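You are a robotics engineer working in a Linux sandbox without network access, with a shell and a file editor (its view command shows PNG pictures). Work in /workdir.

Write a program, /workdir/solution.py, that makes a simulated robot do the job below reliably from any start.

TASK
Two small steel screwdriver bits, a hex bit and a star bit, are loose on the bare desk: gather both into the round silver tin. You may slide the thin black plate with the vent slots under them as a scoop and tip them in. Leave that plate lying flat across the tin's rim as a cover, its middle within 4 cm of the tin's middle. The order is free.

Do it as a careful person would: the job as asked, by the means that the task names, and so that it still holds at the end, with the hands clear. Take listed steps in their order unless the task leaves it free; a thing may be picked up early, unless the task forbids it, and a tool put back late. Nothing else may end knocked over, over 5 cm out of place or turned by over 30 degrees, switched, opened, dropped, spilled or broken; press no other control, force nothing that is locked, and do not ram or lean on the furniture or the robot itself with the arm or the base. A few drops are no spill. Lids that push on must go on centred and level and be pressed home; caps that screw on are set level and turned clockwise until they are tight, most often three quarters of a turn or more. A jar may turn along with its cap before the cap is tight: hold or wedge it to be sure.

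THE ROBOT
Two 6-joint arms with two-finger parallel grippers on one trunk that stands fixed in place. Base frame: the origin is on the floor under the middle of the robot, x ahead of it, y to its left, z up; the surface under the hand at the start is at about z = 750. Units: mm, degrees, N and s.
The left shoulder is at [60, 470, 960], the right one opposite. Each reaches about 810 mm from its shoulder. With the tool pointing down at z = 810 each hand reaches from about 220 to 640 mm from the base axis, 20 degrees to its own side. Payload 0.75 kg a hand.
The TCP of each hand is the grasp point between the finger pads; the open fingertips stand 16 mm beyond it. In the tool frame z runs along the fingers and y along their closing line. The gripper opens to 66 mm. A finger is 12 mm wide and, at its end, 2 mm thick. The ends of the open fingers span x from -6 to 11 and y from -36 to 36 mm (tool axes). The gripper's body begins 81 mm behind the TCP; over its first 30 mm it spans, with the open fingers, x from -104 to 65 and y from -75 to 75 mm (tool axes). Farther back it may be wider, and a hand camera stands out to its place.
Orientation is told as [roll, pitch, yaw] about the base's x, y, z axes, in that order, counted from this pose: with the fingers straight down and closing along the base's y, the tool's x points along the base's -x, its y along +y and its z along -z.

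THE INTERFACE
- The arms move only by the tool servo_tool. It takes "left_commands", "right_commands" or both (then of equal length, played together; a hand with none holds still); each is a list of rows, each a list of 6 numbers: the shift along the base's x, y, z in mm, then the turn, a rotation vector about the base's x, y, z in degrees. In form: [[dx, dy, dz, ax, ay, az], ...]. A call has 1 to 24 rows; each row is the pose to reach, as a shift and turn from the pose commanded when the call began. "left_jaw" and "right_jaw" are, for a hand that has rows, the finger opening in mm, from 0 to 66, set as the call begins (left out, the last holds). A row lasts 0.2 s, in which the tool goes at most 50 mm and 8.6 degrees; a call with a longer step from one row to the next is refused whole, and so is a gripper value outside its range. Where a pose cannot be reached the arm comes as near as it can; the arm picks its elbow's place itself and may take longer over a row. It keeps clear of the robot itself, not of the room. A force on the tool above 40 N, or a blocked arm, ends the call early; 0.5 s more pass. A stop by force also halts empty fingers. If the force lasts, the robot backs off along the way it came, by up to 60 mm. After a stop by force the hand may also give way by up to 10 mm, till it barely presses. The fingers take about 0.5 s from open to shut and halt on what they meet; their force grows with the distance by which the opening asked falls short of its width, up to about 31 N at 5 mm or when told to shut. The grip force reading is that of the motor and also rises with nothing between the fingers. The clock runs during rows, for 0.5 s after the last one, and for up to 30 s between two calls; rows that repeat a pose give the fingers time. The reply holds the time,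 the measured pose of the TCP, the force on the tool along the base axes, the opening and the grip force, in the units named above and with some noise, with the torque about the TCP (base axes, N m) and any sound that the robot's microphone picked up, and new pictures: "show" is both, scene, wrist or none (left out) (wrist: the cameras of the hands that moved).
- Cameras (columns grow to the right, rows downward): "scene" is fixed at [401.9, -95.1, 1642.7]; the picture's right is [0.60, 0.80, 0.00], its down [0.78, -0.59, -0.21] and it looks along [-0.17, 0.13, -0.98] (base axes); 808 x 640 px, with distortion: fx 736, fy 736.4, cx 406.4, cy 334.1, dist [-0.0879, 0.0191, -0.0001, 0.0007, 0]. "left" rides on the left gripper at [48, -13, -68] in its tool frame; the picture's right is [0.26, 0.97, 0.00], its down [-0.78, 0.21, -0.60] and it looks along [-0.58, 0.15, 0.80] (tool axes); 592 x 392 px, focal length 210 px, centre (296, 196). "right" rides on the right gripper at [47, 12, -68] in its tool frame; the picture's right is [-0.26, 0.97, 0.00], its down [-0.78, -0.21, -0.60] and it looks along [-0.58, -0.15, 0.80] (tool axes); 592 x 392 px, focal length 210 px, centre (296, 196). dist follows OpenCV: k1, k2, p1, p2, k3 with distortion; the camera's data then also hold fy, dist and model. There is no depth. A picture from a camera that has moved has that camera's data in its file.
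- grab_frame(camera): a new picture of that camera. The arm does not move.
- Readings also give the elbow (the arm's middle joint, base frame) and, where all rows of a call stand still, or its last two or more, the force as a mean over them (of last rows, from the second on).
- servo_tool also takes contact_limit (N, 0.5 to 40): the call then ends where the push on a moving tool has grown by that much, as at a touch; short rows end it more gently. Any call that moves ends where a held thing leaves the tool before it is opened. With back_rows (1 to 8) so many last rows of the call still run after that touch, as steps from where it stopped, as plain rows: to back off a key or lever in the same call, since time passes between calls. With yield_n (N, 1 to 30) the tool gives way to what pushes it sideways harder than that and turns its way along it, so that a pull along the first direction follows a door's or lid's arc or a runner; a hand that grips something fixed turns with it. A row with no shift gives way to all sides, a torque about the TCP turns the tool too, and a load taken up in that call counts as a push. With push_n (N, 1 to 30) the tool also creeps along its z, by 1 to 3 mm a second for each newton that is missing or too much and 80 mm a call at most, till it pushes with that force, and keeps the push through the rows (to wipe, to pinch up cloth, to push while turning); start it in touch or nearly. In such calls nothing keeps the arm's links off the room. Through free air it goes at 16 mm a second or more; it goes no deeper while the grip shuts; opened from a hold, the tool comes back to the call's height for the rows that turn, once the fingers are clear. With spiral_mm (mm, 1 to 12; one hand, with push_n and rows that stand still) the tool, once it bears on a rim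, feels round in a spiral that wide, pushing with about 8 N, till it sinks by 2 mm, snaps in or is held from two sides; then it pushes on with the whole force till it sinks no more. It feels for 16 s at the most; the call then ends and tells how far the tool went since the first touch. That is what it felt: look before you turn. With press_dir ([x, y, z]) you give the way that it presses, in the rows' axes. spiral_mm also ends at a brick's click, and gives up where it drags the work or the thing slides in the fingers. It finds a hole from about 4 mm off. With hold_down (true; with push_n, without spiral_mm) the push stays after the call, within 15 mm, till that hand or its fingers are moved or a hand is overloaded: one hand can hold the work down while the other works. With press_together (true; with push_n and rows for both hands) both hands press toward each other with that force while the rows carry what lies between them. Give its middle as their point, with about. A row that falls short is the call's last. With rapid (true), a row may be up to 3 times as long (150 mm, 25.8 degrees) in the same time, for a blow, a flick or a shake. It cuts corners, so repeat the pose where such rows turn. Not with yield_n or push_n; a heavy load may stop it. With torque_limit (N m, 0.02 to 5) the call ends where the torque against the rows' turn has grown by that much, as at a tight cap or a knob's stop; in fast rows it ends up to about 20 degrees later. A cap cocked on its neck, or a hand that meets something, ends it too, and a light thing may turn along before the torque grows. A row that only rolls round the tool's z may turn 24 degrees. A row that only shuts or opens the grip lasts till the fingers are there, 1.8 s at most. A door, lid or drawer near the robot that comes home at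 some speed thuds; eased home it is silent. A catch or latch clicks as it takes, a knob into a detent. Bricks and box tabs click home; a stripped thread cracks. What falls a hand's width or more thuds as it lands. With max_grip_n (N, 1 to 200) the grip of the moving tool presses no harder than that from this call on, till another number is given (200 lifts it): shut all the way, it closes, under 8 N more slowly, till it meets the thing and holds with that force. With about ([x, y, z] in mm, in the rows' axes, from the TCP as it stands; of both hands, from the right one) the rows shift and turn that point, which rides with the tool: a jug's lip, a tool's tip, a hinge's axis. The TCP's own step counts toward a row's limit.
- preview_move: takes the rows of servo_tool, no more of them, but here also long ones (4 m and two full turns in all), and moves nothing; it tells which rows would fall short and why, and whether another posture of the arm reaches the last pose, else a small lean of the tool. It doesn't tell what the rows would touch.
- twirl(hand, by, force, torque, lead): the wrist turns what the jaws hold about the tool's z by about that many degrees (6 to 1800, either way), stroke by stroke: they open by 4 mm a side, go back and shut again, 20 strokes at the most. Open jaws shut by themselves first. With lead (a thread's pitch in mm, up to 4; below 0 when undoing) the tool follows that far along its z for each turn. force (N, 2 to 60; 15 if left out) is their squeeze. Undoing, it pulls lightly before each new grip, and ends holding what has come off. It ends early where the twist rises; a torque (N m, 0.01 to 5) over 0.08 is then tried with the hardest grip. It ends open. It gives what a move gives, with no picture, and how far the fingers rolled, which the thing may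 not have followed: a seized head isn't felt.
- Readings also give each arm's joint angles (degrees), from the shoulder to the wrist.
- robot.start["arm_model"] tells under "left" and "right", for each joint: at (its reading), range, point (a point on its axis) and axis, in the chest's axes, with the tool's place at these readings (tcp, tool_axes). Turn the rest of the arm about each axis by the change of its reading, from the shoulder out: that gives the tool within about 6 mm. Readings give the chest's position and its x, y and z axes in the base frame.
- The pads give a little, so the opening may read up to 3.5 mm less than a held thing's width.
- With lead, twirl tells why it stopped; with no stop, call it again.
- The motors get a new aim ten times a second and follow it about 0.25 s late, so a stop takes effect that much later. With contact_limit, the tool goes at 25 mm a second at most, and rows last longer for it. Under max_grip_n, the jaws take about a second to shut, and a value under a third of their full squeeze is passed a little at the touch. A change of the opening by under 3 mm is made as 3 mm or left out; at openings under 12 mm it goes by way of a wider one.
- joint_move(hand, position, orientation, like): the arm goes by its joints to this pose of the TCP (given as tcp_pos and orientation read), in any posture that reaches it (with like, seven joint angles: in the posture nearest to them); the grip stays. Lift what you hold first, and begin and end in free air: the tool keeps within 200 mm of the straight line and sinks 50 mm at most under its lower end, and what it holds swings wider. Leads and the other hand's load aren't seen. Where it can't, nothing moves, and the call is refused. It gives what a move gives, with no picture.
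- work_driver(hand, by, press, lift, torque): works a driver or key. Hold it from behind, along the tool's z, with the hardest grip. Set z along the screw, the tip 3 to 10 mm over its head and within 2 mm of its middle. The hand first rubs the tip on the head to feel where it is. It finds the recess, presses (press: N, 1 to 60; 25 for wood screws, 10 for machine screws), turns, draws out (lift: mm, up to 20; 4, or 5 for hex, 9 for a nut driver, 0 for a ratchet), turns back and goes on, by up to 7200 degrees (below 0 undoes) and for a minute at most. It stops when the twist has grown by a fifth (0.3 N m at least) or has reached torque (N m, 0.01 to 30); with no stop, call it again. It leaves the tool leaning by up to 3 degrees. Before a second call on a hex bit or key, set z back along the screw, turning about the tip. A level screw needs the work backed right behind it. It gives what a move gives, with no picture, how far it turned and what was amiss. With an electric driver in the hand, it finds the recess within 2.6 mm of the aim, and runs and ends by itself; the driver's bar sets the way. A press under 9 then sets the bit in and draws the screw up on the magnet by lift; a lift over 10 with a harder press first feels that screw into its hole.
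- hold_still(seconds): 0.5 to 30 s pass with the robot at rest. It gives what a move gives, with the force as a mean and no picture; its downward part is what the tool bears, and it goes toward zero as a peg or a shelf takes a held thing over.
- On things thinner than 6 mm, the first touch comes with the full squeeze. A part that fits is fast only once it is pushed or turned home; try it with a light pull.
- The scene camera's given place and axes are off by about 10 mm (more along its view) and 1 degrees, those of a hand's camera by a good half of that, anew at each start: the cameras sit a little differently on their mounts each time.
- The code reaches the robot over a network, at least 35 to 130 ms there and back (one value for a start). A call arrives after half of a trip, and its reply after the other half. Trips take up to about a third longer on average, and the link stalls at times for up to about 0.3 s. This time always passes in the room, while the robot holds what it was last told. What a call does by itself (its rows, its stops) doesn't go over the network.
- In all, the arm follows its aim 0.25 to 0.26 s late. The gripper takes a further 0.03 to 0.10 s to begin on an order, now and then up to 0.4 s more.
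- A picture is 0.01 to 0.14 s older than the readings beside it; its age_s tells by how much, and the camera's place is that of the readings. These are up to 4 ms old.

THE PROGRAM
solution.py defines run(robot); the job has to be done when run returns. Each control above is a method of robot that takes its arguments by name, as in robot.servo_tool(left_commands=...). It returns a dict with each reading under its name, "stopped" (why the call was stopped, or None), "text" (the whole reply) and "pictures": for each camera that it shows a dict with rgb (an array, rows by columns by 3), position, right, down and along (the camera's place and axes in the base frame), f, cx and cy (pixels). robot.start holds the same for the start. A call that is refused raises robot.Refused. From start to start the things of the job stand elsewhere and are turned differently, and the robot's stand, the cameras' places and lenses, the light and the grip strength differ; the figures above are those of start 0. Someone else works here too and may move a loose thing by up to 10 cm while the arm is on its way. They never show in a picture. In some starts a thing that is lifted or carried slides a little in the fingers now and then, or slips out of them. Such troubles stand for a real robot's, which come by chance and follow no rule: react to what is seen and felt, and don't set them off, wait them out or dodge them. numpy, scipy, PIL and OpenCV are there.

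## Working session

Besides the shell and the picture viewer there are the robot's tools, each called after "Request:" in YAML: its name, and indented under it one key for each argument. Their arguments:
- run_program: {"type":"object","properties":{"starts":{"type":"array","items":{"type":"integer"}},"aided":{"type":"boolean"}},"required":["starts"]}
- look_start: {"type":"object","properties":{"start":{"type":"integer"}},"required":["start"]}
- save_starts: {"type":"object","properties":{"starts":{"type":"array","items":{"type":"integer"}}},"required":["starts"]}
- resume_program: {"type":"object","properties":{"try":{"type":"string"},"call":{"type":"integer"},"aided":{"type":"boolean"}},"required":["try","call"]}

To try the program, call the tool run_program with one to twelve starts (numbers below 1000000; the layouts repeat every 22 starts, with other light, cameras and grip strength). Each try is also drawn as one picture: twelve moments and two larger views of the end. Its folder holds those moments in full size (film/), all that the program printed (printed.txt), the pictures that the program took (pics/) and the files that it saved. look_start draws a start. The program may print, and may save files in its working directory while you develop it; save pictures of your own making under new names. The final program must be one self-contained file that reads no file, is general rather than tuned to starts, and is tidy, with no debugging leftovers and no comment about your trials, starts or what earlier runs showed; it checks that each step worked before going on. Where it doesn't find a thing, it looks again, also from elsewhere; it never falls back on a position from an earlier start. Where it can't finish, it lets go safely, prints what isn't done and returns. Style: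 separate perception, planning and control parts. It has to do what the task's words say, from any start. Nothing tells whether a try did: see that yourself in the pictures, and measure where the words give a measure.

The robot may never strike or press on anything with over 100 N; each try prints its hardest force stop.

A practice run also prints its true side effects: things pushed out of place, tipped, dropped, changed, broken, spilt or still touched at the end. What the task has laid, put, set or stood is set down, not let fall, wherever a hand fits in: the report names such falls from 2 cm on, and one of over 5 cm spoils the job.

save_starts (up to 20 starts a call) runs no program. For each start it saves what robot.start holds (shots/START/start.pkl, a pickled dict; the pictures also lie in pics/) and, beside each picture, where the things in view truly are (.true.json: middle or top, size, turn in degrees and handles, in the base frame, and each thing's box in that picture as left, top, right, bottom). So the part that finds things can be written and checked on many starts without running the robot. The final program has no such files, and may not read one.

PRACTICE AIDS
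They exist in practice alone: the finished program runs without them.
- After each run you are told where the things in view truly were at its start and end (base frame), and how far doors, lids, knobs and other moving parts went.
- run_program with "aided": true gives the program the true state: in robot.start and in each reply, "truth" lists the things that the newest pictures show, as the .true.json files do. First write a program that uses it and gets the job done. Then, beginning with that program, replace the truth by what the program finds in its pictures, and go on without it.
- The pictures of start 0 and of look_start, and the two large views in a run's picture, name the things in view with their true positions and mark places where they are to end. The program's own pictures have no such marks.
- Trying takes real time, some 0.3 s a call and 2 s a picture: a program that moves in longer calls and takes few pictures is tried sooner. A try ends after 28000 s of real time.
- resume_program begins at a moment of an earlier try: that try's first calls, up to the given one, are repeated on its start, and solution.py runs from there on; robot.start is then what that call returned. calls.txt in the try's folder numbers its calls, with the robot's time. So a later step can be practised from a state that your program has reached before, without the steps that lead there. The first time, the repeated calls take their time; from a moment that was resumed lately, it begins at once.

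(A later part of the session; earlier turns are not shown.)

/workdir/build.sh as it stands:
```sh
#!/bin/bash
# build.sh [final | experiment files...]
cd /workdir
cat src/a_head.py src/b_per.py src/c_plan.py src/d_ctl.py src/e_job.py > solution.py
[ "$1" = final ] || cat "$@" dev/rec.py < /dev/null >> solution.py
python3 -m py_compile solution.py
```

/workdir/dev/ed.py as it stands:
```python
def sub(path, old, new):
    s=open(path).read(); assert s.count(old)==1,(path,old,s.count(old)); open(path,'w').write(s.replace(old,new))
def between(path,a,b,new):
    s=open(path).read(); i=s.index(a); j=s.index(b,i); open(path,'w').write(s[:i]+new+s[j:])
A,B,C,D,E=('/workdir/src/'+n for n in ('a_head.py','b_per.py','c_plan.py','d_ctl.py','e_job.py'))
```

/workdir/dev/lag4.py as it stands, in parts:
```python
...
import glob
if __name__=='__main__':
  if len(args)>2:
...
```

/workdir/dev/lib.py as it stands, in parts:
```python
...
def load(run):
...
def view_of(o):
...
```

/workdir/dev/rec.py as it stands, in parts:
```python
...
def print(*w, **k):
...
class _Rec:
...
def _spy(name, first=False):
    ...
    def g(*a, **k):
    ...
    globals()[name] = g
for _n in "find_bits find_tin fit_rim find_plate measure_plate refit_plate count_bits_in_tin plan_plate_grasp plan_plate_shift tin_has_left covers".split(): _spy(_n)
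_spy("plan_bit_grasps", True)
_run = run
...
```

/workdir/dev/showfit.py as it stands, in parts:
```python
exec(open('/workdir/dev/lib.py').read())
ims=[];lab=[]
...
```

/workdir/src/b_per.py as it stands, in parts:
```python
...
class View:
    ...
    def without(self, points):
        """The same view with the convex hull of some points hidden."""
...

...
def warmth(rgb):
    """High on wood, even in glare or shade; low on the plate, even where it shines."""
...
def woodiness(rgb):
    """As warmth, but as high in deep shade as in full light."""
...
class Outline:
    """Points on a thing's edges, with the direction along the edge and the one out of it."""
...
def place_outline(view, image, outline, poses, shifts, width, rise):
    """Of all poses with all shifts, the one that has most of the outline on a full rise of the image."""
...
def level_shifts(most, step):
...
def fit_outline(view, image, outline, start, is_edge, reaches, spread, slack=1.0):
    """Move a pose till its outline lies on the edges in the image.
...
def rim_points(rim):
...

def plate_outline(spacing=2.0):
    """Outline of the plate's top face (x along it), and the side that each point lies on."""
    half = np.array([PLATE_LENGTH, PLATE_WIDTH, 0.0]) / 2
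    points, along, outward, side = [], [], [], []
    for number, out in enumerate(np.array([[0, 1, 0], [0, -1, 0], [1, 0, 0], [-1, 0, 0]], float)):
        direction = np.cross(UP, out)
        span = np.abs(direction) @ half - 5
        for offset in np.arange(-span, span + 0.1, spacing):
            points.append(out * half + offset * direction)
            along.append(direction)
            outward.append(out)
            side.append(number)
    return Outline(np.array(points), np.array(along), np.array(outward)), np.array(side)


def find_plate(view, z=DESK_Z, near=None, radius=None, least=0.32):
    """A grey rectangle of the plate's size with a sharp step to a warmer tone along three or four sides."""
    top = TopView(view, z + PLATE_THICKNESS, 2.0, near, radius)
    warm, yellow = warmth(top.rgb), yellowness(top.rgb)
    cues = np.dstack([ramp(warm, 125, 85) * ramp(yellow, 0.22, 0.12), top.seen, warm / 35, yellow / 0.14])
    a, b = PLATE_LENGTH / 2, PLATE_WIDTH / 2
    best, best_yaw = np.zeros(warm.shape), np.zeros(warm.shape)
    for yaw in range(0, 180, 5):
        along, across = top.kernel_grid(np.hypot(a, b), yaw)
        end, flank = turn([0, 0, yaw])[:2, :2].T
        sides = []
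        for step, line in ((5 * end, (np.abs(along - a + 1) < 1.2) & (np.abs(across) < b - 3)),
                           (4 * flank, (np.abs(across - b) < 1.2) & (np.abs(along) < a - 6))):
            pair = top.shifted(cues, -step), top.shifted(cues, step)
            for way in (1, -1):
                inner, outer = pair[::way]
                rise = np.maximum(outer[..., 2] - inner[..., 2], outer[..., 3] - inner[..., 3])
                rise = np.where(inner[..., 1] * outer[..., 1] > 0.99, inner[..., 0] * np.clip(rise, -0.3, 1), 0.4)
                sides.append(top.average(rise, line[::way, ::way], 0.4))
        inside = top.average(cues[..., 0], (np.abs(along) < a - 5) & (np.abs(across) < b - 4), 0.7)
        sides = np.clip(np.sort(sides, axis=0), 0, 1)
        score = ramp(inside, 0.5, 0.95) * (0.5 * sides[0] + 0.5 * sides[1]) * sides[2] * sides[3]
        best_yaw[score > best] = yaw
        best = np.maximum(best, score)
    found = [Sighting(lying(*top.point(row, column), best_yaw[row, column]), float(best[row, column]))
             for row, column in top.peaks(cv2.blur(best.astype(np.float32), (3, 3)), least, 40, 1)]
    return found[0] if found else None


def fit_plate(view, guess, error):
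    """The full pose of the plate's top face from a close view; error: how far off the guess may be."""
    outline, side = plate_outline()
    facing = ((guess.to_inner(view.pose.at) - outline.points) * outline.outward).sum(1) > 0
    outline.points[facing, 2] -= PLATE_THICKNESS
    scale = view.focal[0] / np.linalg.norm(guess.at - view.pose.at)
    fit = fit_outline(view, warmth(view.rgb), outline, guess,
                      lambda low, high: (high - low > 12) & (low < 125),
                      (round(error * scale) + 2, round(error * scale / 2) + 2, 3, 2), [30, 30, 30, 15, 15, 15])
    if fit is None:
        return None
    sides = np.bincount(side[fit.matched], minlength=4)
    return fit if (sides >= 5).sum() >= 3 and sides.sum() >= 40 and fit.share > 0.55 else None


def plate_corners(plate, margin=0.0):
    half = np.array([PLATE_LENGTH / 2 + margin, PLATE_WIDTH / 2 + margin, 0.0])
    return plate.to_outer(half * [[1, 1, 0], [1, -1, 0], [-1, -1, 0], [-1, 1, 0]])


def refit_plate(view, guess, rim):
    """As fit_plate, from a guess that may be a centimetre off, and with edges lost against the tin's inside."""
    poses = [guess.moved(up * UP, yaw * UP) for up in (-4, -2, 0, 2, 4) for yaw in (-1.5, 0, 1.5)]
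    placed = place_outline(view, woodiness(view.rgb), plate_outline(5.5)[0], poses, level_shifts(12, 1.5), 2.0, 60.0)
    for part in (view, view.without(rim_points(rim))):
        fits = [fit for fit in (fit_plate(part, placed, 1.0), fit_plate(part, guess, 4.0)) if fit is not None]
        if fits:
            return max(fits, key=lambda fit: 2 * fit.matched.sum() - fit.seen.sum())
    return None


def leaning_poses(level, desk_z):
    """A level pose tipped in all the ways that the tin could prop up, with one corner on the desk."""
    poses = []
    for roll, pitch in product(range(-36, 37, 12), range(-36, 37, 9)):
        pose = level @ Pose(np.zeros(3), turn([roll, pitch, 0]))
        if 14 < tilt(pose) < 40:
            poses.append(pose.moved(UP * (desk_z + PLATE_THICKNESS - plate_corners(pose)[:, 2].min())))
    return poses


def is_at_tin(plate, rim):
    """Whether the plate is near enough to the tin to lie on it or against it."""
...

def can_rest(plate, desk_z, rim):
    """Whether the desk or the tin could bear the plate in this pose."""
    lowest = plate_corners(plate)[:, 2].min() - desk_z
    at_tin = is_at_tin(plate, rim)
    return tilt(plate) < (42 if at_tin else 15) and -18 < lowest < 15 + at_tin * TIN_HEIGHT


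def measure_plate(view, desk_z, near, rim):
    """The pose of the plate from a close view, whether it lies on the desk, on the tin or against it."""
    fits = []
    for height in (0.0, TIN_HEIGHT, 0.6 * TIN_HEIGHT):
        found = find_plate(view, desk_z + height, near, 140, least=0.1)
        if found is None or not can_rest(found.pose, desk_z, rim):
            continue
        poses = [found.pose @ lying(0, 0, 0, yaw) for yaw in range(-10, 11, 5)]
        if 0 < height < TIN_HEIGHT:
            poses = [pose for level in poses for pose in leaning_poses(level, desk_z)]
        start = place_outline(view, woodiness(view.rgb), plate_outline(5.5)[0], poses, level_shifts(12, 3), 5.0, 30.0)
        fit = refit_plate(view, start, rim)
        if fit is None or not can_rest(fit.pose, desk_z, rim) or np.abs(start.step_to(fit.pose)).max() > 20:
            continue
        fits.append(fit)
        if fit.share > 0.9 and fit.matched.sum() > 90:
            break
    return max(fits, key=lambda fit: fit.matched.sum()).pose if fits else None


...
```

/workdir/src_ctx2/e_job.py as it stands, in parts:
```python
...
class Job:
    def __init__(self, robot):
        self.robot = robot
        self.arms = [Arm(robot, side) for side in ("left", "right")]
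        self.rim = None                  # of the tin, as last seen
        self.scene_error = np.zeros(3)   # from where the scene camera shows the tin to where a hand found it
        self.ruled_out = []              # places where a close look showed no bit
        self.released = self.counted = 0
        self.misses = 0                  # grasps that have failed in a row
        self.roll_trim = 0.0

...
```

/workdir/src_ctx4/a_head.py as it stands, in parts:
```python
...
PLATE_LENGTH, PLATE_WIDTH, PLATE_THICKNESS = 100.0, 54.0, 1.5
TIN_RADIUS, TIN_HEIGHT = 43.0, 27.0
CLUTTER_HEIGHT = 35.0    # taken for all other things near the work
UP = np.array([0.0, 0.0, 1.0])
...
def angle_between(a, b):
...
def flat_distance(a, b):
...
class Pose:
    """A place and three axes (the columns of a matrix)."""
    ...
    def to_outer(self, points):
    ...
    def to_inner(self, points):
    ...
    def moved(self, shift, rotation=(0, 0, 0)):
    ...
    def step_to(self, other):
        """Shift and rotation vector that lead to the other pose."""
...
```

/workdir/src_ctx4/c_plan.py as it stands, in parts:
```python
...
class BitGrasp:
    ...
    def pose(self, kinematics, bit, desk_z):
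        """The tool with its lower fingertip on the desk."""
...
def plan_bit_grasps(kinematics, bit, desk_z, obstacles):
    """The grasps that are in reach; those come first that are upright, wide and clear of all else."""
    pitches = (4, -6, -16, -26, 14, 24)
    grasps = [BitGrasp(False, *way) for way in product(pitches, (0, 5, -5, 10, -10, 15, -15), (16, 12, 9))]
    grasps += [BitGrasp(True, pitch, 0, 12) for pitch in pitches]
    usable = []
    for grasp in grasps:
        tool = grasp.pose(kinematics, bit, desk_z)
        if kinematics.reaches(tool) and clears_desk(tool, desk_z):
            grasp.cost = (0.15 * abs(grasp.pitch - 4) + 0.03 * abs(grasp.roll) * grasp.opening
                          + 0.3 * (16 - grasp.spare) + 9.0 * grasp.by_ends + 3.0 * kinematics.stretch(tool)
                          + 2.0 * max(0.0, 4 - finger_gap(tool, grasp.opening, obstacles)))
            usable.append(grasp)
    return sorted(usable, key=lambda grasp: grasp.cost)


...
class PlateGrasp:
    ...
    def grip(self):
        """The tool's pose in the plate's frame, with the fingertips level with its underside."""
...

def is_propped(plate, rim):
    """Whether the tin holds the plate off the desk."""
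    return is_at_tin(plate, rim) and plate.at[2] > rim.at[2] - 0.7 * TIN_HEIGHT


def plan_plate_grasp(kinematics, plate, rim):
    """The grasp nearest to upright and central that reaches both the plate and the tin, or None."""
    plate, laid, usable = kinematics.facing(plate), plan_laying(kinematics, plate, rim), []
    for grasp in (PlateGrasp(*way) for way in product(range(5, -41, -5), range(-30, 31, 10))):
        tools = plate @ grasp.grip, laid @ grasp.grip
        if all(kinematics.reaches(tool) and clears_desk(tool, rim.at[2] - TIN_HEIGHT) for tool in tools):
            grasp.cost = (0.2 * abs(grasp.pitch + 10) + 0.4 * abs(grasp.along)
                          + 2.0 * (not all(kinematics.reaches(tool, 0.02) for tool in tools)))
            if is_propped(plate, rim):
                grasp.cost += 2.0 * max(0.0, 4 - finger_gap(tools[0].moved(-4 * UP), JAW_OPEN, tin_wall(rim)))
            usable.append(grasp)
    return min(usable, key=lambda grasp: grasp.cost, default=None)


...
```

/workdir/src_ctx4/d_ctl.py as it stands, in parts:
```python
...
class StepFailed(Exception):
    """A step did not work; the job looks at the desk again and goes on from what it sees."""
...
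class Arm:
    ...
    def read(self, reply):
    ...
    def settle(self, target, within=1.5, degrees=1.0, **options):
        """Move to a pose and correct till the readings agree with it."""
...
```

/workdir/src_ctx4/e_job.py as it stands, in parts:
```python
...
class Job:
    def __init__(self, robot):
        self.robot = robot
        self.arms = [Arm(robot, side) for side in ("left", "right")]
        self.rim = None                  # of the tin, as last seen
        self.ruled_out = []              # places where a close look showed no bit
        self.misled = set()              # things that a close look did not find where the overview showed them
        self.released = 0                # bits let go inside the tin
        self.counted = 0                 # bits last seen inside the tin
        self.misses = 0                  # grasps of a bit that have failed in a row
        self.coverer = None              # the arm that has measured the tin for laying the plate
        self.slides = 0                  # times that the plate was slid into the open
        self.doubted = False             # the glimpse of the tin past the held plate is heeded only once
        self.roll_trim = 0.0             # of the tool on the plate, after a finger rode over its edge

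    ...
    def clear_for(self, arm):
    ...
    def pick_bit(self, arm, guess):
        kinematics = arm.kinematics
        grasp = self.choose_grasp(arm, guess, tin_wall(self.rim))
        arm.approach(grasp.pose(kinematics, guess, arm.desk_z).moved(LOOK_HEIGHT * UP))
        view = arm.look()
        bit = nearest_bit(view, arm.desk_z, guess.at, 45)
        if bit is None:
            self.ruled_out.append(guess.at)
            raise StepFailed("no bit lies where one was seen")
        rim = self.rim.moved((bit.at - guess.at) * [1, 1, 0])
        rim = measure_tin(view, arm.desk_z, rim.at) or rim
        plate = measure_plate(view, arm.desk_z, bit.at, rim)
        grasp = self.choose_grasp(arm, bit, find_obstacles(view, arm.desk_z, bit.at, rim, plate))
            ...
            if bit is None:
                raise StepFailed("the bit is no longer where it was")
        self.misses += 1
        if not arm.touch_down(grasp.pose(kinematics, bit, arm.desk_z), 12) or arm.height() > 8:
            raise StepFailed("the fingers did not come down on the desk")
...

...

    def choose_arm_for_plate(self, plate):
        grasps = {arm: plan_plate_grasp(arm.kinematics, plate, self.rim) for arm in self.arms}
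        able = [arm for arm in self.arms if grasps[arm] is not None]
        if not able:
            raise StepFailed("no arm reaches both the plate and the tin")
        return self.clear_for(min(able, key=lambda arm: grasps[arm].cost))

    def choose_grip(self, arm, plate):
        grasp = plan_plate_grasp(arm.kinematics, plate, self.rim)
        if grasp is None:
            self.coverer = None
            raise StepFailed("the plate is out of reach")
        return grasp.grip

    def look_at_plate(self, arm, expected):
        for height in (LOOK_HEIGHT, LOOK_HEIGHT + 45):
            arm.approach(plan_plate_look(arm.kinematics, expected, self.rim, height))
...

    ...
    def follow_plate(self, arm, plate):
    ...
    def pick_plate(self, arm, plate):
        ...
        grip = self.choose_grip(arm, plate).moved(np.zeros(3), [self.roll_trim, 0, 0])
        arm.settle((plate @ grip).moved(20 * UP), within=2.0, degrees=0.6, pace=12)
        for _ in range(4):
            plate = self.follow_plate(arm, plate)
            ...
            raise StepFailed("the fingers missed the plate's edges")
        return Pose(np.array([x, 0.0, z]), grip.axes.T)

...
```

View /tmp/m.png

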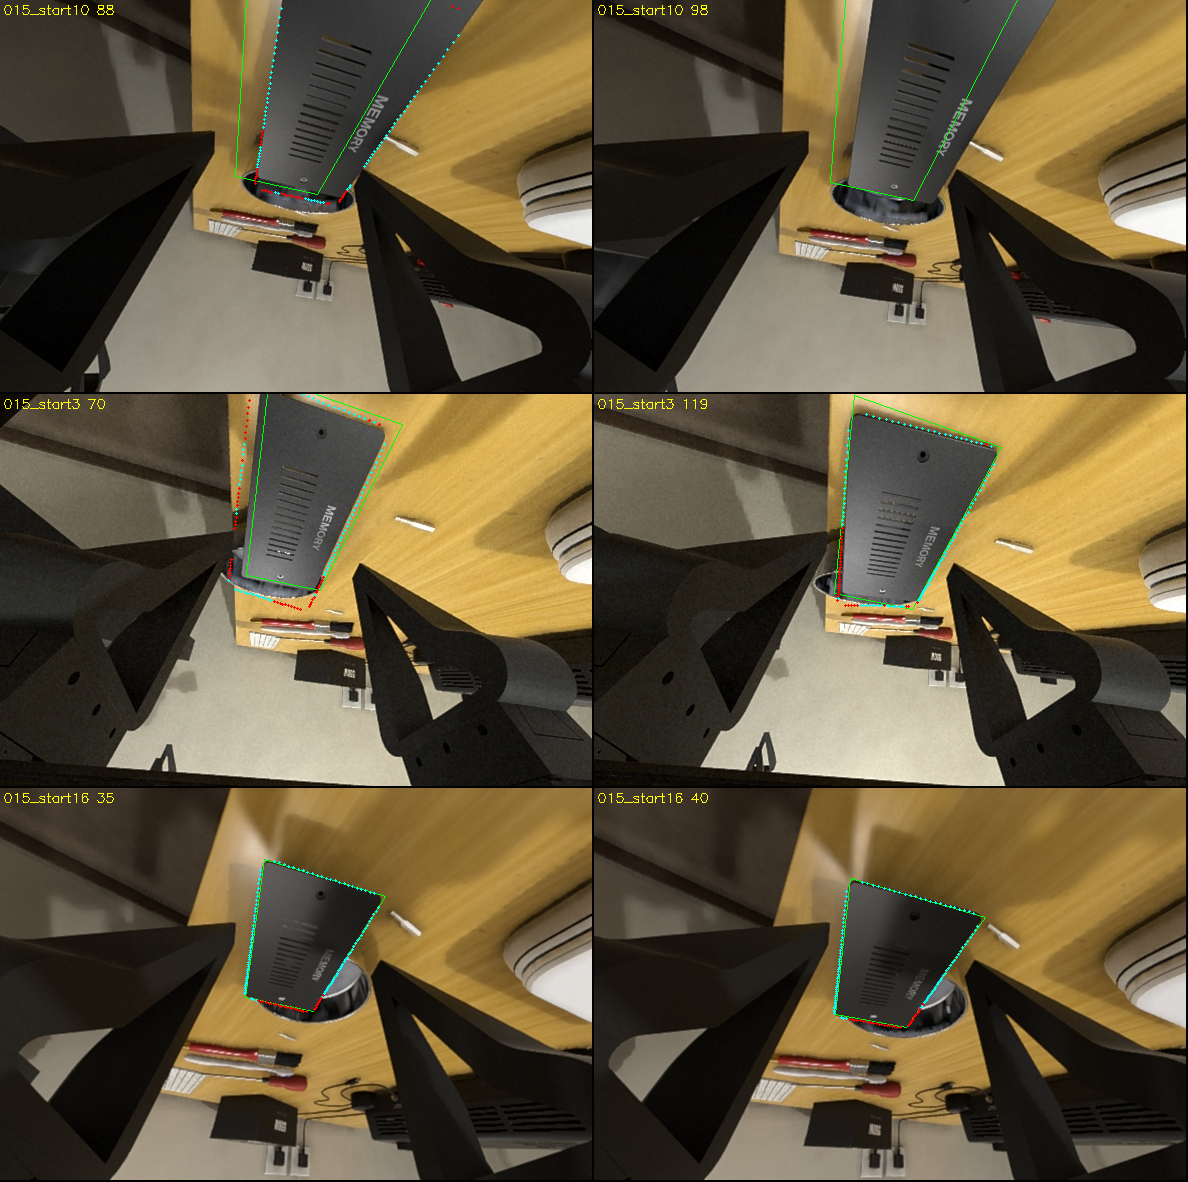

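```bash
cd /workdir && cat > /tmp/e.py <<'EOF'
exec(open('dev/ed.py').read())
between(B,'def plate_outline','def find_plate','''def plate_outline(spacing=2.0, sides=range(4)):
    """Outline of the plate's top face (x along it), and the side that each point lies on."""
    half = np.array([PLATE_LENGTH, PLATE_WIDTH, 0.0]) / 2
    points, along, outward, side = [], [], [], []
    for number in sides:
        out = PLATE_SIDES[number]
        direction = np.cross(UP, out)
        span = np.abs(direction) @ half - 5
        for offset in np.arange(-span, span + 0.1, spacing):
            points.append(out * half + offset * direction)
            along.append(direction)
            outward.append(out)
            side.append(number)
    return Outline(np.array(points), np.array(along), np.array(outward)), np.array(side)


''')
sub(A,'''TIN_RADIUS, TIN_HEIGHT''','''PLATE_SIDES = np.array([[0, 1, 0], [0, -1, 0], [1, 0, 0], [-1, 0, 0]], float)     # two flanks, two ends
TIN_RADIUS, TIN_HEIGHT''')
between(B,'def fit_plate','def plate_corners','''def fit_plate(view, guess, error=4.0, sides=range(4), least_sides=3):
    """The full pose of the plate's top face from a close view; error: how far off the guess may be."""
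    outline, side = plate_outline(sides=sides)
    facing = ((guess.to_inner(view.pose.at) - outline.points) * outline.outward).sum(1) > 0
    outline.points[facing, 2] -= PLATE_THICKNESS
    scale = view.focal[0] / np.linalg.norm(guess.at - view.pose.at)
    fit = fit_outline(view, warmth(view.rgb), outline, guess,
                      lambda low, high: (high - low > 12) & (low < 125),
                      (round(error * scale) + 2, round(error * scale / 2) + 2, 3, 2), [6, 6, 6, 2, 2, 3])
    if fit is None:
        return None
    counts = np.bincount(side[fit.matched], minlength=4)
    return fit if (counts >= 5).sum() >= least_sides and counts.sum() >= 40 and fit.share > 0.55 else None


''')
between(B,'def refit_plate','def leaning_poses','''def track_plate(view, guess, rim):
    """As fit_plate, from very close, for a plate that has kept its tilt but may seem a centimetre off."""
    sides = [0, 1] + [end for end in (2, 3) if not is_propped(guess, rim)
                      or flat_distance(guess.to_outer(PLATE_SIDES[end] * PLATE_LENGTH / 2), rim.at) > TIN_RADIUS]
    poses = [guess.moved(up * UP, yaw * UP) for up in range(-6, 7, 2) for yaw in (-1.5, 0, 1.5)]
    placed = place_outline(view, woodiness(view.rgb), plate_outline(5.5, sides)[0], poses,
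                           level_shifts(12, 1.5), 2.0, 60.0)
    fits = [fit_plate(view, start, error, sides, 2) for start, error in ((guess, 4.0), (placed, 1.0))]
    fits = [fit for fit in fits if fit and angle_between(fit.pose.axes[:, 2], guess.axes[:, 2]) < 5]
    return max(fits, key=lambda fit: fit.share, default=None)


''')
sub(B,"fit = refit_plate(view, start, rim)","fit = fit_plate(view, start) or fit_plate(view.without(rim_points(rim)), start)")
between(C,'def is_propped','def plan_plate_grasp','')
sub(B,'def can_rest','''def is_propped(plate, rim):
    """Whether the plate is held up over or against the tin."""
    return is_at_tin(plate, rim) and plate.at[2] > rim.at[2] - 0.7 * TIN_HEIGHT


def can_rest''')
s=open(E).read().replace('refit_plate','track_plate');open(E,'w').write(s)
sub(E,'''        arm.settle((plate @ grip).moved(20 * UP), within=2.0, degrees=0.6, pace=12)
''','''        arm.settle((plate @ grip).moved(42 * UP), within=3.0, degrees=1.5, pace=12)
        plate = self.follow_plate(arm, plate)
        arm.settle((plate @ grip).moved(20 * UP), within=2.0, degrees=0.6, pace=12)
''')
sub('/workdir/dev/rec.py','refit_plate','track_plate')
EOF
python3 /tmp/e.py
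cat > dev/followtest.py <<'EOF'
exec(open('/workdir/dev/lib.py').read())
from multiprocessing import Pool
def fmt(f): return 'None' if f is None else f"{f.pose.at} n{np.degrees(f.pose.axes[:2,2])} {f.matched.sum()}/{f.seen.sum()}"
def one(run):
    out=[]
    try: L=load(run)
    except Exception as e: return []
    last=None
    for n,o in L.items():
        sp=o.get('spy',[])
        if any(s[0]=='measure_plate' for s in sp): last=None;continue
        for name,r,a in sp:
            if name in('refit_plate','track_plate') and len(a)==2:
                v=view_of(o);g=Pose(*a[0]);rim=Pose(*a[1])
                held=o['opening']<60
                if last is not None and not held: g=last
                f=track_plate(v,g,rim)
                if f: last=f.pose
                d=None if f is None else np.abs(g.step_to(f.pose))
                flag=d is None or d[3:].max()>1.3 or f.share<0.8
                out.append((flag,f"{run} {n} {'H' if held else ''} g {g.at} n{np.degrees(g.axes[:2,2])} | old {r} | new {fmt(f)}"))
    return out
if __name__=='__main__':
    runs=sorted(os.path.basename(r) for p in sys.argv[1:] for r in glob.glob(f'/workdir/runs/{p}*'))
    with Pool(2) as p: R=sum(p.map(one,runs),[])
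    for f,s in R:
        if f: print(s.replace('  ',' '))
    print(len(R),sum(f for f,s in R))
EOF
OMP_NUM_THREADS=1 python3 dev/followtest.py 012 013 014 015
```

```text
012_start4 86 g [398.9 235.6 750.1] n[ 1.3 -2.4] | old None | new None
012_start8 283 H g [400.3  7.6 770.8] n[-7.1 17.4] | old [403.3  7.9 769.4] y-66 n[-7.6 17.5] 62/66 | new [402.7  8.8 771.1] n[-7.5 18.9] 54/54
012_start8 375 H g [425.5 -59.1 799.7] n[0.2 0.1] | old [426.3 -59.8 797. ] y-55 n[-0.8 -2.2] 109/121 | new [426.3 -59.8 797.1] n[-0.8 -2.1] 109/121
013_start5 35 H g [354.7 38.1 768.7] n[-8.7 16.1] | old [355.6 43. 775.1] y-62 n[ 2.6 22.8] 61/64 | new [358.2 39.5 767.1] n[-5.9 17. ] 52/52
013_start5 52 H g [355.9 37. 768.3] n[-8.5 16.2] | old [355.3 43.9 777.3] y-62 n[ 2.4 23.1] 59/66 | new [358.9 38.9 767. ] n[-5.8 16.9] 53/53
013_start5 68 H g [355.7 37.2 768.5] n[-8.1 16.1] | old [355.1 44.4 777.5] y-62 n[ 1.5 22.8] 56/64 | new [359.  38.9 766.6] n[-6.4 16.3] 51/51
013_start5 85 H g [355.7 37.3 768.2] n[-7.9 16.2] | old [355.  44.2 778.3] y-62 n[ 0.6 22.1] 58/65 | new [359.2 38.3 767.2] n[-5.6 16.6] 51/51
013_start5 99 H g [355.4 37.7 768.2] n[-7.9 16. ] | old [355.3 44.4 777.4] y-63 n[ 1.5 23. ] 56/64 | new [358.9 38.9 766.7] n[-6.6 16.2] 52/52
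013_start5 116 H g [355.2 37.6 768.1] n[-7.8 15.9] | old [354.6 45.2 778.1] y-62 n[ 0.6 22.6] 56/64 | new [358.8 39.2 766.9] n[-6. 16.5] 51/51
013_start5 133 H g [355.1 37.8 768.5] n[-8.1 15.8] | old [355.  44.5 777.1] y-63 n[ 0.1 22. ] 57/64 | new [359.1 38.9 766.4] n[-6.1 16.1] 50/50
013_start5 150 H g [355.3 37.8 768.5] n[-8. 15.9] | old [355.4 44.2 776.9] y-62 n[ 0.4 22.5] 57/64 | new [359.1 39. 766.7] n[-6.3 16.6] 51/51
013_start5 168 H g [355.3 37.5 768.1] n[-7.9 16.2] | old [354.8 45.1 777.8] y-62 n[ 0.9 22.4] 54/63 | new [359.  39.1 766.7] n[-6.1 16.4] 49/49
013_start5 186 H g [355.5 37.7 767.8] n[-9.1 15.6] | old [355.3 44.1 776.9] y-63 n[ 1.3 22.5] 57/64 | new [359.2 38.8 766.6] n[-6.4 16.2] 51/51
013_start5 204 H g [355.3 37.7 768.3] n[-7.7 15.9] | old [354.6 45.4 778.7] y-62 n[ 0.9 23. ] 62/66 | new [359.  38.7 766.3] n[-6.3 16.3] 53/53
013_start8 205 H g [384.1 -1.6 768.8] n[-8.3 14.9] | old [382.2  1. 772.2] y-58 n[-9.1 17. ] 75/113 | new [384.4 -1.7 768.4] n[-10. 14.] 85/95
013_start8 234 H g [425.5 -61.6 800.8] n[0. 0.4] | old [427.2 -62.6 798.7] y-55 n[1.9 0.3] 92/118 | new [427.1 -62.6 798.7] n[1.9 0.3] 92/118
013_start8 261 H g [379.8 -4.6 767.8] n[-9.6 13.6] | old [380.1 -3. 770.1] y-58 n[-9.6 15. ] 102/116 | new [381.3 -4.2 768.7] n[-9.3 14.3] 88/96
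013_start8 286 H g [385.  -2.8 769. ] n[-8.1 15.4] | old [383.8 -0.2 773.2] y-60 n[-8.9 18.2] 75/113 | new [386.  -3.2 769. ] n[-9.9 14.9] 84/95
013_start8 290 H g [425.2 -58.2 803.7] n[-0.1 -0.2] | old [427.6 -60.3 798.5] y-55 n[-0.3 -3.1] 106/118 | new [427.6 -60.3 798.5] n[-0.3 -3.1] 106/118
014_start14 14 g [400.5 171.8 753.5] n[-1.3 2.2] | old [401.5 178.5 753.5] y-86 n[-0.9 0.7] 110/110 | new [401.5 178.6 753.6] n[-0.9 0.8] 110/110
014_start5 46 g [374.5 -21.3 771.2] n[ 5.7 -20.6] | old [374. -20.9 771. ] y-77 n[ 6.3 -21. ] 87/138 | new [374. -21. 771.] n[ 6.2 -21. ] 86/115
014_start5 53 g [374. -21. 771.] n[ 6.2 -21. ] | old [375.7 -20.2 771. ] y-78 n[ 5.9 -21. ] 42/45 | new [375.6 -20. 771. ] n[ 6.1 -21.2] 75/115
014_start5 58 H g [375.7 -34.4 795.4] n[0.3 0.4] | old [373.4 -31.8 800.9] y-76 n[0.3 0.1] 63/107 | new [375.5 -34.5 797.9] n[ 1.1 -0.2] 76/111
014_start7 35 g [345.2  6.6 778.3] n[-0.6 1.9] | old [345.1  7.9 778.5] y-95 n[-0.8 0.9] 65/71 | new [345.1  8. 778.7] n[-1.  0.9] 79/115
014_start7 40 g [345.1  8. 778.7] n[-1.  0.9] | old [344.8  8.1 778.6] y-95 n[-0.7 0.7] 67/72 | new [344.8  8.1 778.5] n[-1.1 0.6] 80/115
014_start7 46 g [344.8  8.1 778.5] n[-1.1 0.6] | old [344.7  8. 777.9] y-95 n[-1.5 0.4] 64/71 | new [344.7  8.1 778. ] n[-1.5 0.4] 74/115
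015_start10 38 g [348.6 53.5 774. ] n[-6.3 17.5] | old None | new None
015_start12 281 g [387.7 20.3 789.6] n[10.6 5.2] | old [388.1 18.9 783.3] y-72 n[-0.7 1.1] 59/64 | new None
015_start12 286 g [388.1 18.9 783.3] n[-0.7 1.1] | old [388.4 19.9 780.8] y-71 n[-0.9 -0.6] 59/71 | new [388.4 20. 781.2] n[-0.6 -0.3] 69/111
015_start12 293 g [388.4 20. 781.2] n[-0.6 -0.3] | old [388.9 19.7 780.9] y-72 n[1.1 0.2] 58/70 | new [388.9 19.6 780.6] n[ 0.5 -0.2] 66/111
015_start12 298 H g [398.2 -20.2 800.7] n[-0. -0.2] | old [398.3 -20.4 800.7] y-72 n[2.6 0.3] 103/116 | new [398.3 -20.4 800.7] n[2.6 0.3] 103/116
015_start16 35 g [416.  5.2 779.8] n[-0.2 -0.6] | old [415.6  4.4 778.5] y-73 n[-2.4 -1.4] 80/81 | new [415.5  4.6 778.9] n[-2.1 -1.2] 106/115
015_start16 46 g [415.3  4.1 778.3] n[-1.6 -1.3] | old [416.  0.8 777.1] y-73 n[-10.9  1.6] 77/130 | new [415.6  3.7 778.3] n[-1.1 -1.4] 72/106
015_start16 51 H g [442. -19.6 798.3] n[-0.1 0.1] | old [437.8 -9.6 806.8] y-73 n[ 5.2 -3.1] 80/109 | new None
015_start17 68 H g [421.2 17.2 794.2] n[0. 0.1] | old [420.4 17.4 794.4] y-12 n[-0.2 0.2] 77/98 | new [420.4 17.4 794.4] n[-0.2 0.2] 77/98
015_start20 72 H g [387.5 -79.8 795.1] n[-0.5 0.1] | old [387.5 -79.8 794.9] y80 n[-1. -0.1] 83/106 | new [387.5 -79.8 794.9] n[-1. -0.1] 83/106
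015_start3 70 g [343.1 48.5 771.5] n[-0.3 19.3] | old [335.4 51.5 782.1] y-92 n[-7.6 26.3] 72/121 | new None
015_start3 73 g [335.4 51.5 782.1] n[-7.6 26.3] | old [334.1 49.5 784.2] y-94 n[13. 24.6] 68/115 | new None
015_start3 77 g [334.1 49.5 784.2] n[13. 24.6] | old [336.7 44.7 777.8] y-93 n[10.2 23.6] 99/138 | new [336.  47.1 780.5] n[12. 23.9] 86/115
015_start3 79 g [336.  47.1 780.5] n[12. 23.9] | old [335.4 50.4 785.5] y-93 n[17.4 23.3] 89/138 | new [336.7 46.4 780.1] n[12.9 23.2] 81/115
015_start3 84 g [336.7 46.4 780.1] n[12.9 23.2] | old None | new [340.7 45.3 773.5] n[12.6 25.6] 66/109
015_start3 95 g [343.2 48.5 772.1] n[-0.6 19.3] | old [340.2 45.1 772.9] y-91 n[ 8.8 20.3] 74/86 | new [339.9 43.1 769. ] n[ 2.6 20.1] 79/111
015_start3 98 g [339.9 43.1 769. ] n[ 2.6 20.1] | old [340.  44.5 771.1] y-91 n[ 1.4 21.5] 80/92 | new [340.  44.2 770.7] n[ 2.1 21.3] 84/115
015_start3 103 g [340.  44.2 770.7] n[ 2.1 21.3] | old [339.1 42.8 771.1] y-91 n[ 2.7 21.3] 105/138 | new [339.1 43.1 771.4] n[ 2.4 21.4] 83/115
015_start3 117 g [340.6 53.3 768.8] n[-2. 17.] | old [334.2 49.3 770.6] y-89 n[-4.2 24.1] 75/122 | new [337.7 49.4 768.1] n[ 0.1 17.7] 89/113
015_start3 119 g [337.7 49.4 768.1] n[ 0.1 17.7] | old [335.7 50.4 775.3] y-87 n[ 7.1 21.5] 101/138 | new [336.4 47. 770.4] n[ 3.2 19.7] 89/115
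015_start3 122 g [336.4 47. 770.4] n[ 3.2 19.7] | old [336.1 48.6 773.1] y-87 n[ 4.8 20.7] 104/138 | new [336.3 47.6 771.7] n[ 3.4 20.1] 87/115
015_start3 124 g [336.3 47.6 771.7] n[ 3.4 20.1] | old [335.9 48.6 772.8] y-87 n[ 4.6 20.6] 104/138 | new [336.1 47.7 771.9] n[ 4.3 20.5] 87/115
015_start3 126 g [336.1 47.7 771.9] n[ 4.3 20.5] | old [335.8 53.2 778.4] y-87 n[12.8 21.4] 91/138 | new [336.2 48.4 771.8] n[ 4. 20.2] 88/115
015_start3 129 g [336.2 48.4 771.8] n[ 4. 20.2] | old [337.3 49.7 770.5] y-86 n[ 0.8 19.5] 82/95 | new [337.3 49.6 770.3] n[ 0.9 19.4] 88/115
015_start3 135 g [337.3 49.6 770.3] n[ 0.9 19.4] | old [336.7 53.2 776.2] y-86 n[ 5.5 21.5] 100/138 | new [337.1 48.7 770. ] n[ 1.9 19. ] 89/115
286 51
```

```bash
cd /workdir && cat > /tmp/e.py <<'EOF'
exec(open('dev/ed.py').read())
sub(C,'''def plan_plate_grasp(kinematics, plate, rim):
    """The grasp nearest to upright and central that reaches both the plate and the tin, or None."""''','''def plan_plate_grasps(kinematics, plate, rim):
    """The grasps that reach both the plate and the tin; those come first that are upright and central."""''')
sub(C,"    return min(usable, key=lambda grasp: grasp.cost, default=None)","    return sorted(usable, key=lambda grasp: grasp.cost)")
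between(E,'    def choose_arm_for_plate','    def look_at_plate','''    def choose_arm_for_plate(self, plate):
        grasps = {arm: plan_plate_grasps(arm.kinematics, plate, self.rim) for arm in self.arms}
        able = [arm for arm in self.arms if grasps[arm]]
        if not able:
            raise StepFailed("no arm reaches both the plate and the tin")
        return self.clear_for(min(able, key=lambda arm: grasps[arm][0].cost))

    def choose_grip(self, arm, plate):
        """The tool's pose on the plate for the best grasp; after a miss, for another good one."""
        grasps = plan_plate_grasps(arm.kinematics, plate, self.rim)
        if not grasps:
            self.coverer = None
            raise StepFailed("the plate is out of reach")
        return grasps[self.misses % len(grasps)].grip

''')
sub(E,'''        arm.settle((plate @ grip).moved(42 * UP)''','''        self.misses += 1
        arm.settle((plate @ grip).moved(42 * UP)''')
sub(E,'''        return Pose(np.array([x, 0.0, z]), grip.axes.T)''','''        self.misses = 0
        return Pose(np.array([x, 0.0, z]), grip.axes.T)''')
sub(E,"# grasps of a bit that have failed in a row","# grasps that have failed in a row")
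sub('/workdir/dev/rec.py',' plan_plate_grasp ',' ')
sub('/workdir/dev/rec.py','_spy("plan_bit_grasps", True)','_spy("plan_bit_grasps", True); _spy("plan_plate_grasps", True)')
EOF
python3 /tmp/e.py; ./build.sh dev/drop.py; OMP_NUM_THREADS=1 timeout 500 python3 dev/platetest3.py 2>&1 | tail -15; head -30 dev/platetest3.py
```

```text
015_start10 137  old [357.6  50.3 772.8] y106 n[-4.3 20. ] new [360.   45.5 752.2] y106 t19 0.4s
015_start10 158  old [357.5  50.4 772.9] y106 n[-4.  19.7] new [359.9  45.8 752.2] y106 t19 0.3s
015_start12 17 views
015_start12 276  old [402.   19.6 747.6] y109 n[-3.8 -0. ] new [386.8  20.1 781.5] y108 t2 1.2s
015_start12 278  old [387.7  20.3 789.6] y108 n[10.6  5.2] new [386.8  18.6 781.2] y108 t1 1.0s
015_start16 3 views

015_start17 4 views

015_start20 4 views

015_start3 11 views
015_start3 91  old [343.8  48.  772.2] y90 n[-0.6 18.3] new [345.3  45.3 755. ] y90 t17 0.3s
015_start3 93  old [343.2  48.5 772.1] y90 n[-0.6 19.3] new [344.7  42.8 753.6] y90 t17 0.4s
015_start3 115  old [340.6  53.3 768.8] y94 n[-2. 17.] new [342.1  49.5 756.5] y95 t16 0.4s
exec(open('/workdir/dev/lib.py').read())
from multiprocessing import Pool
cv2.setNumThreads(1)
def f(p): return p and f'{p.at} y{heading(p.axes[:,0])%180:.0f} t{tilt(p):.0f}'
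def two(r):
    L=load(r);out=[];last=None
    for n,o in L.items():
        for s in o.get('spy',[]):
            if s[0]=='measure_plate':
                dz,near,rim=s[2]; rim=Pose(*rim); t=time.time()
                p=measure_plate(view_of(o),dz,near,rim)
                old=s[1]; 
                same=(p is None and old=='None') or (p is not None and old!='None' and np.abs(np.array(old[1:old.index(']')].split(),float)-p.at).max()<2)
                bit=any(x[0]=='find_bits' for x in o['spy'])
                out.append(None if same and (p is not None or bit) else f'{r} {n} {"bit" if bit else ""} old {old} new {f(p)} {time.time()-t:.1f}s')
    return f'{r} {len(out)} views\n'+'\n'.join(filter(None,out))
with Pool(2) as p:
    print(*p.map(two,[r[5:] for r in sorted(glob.glob('runs/01[2-9]_*'))]),sep='\n')
```

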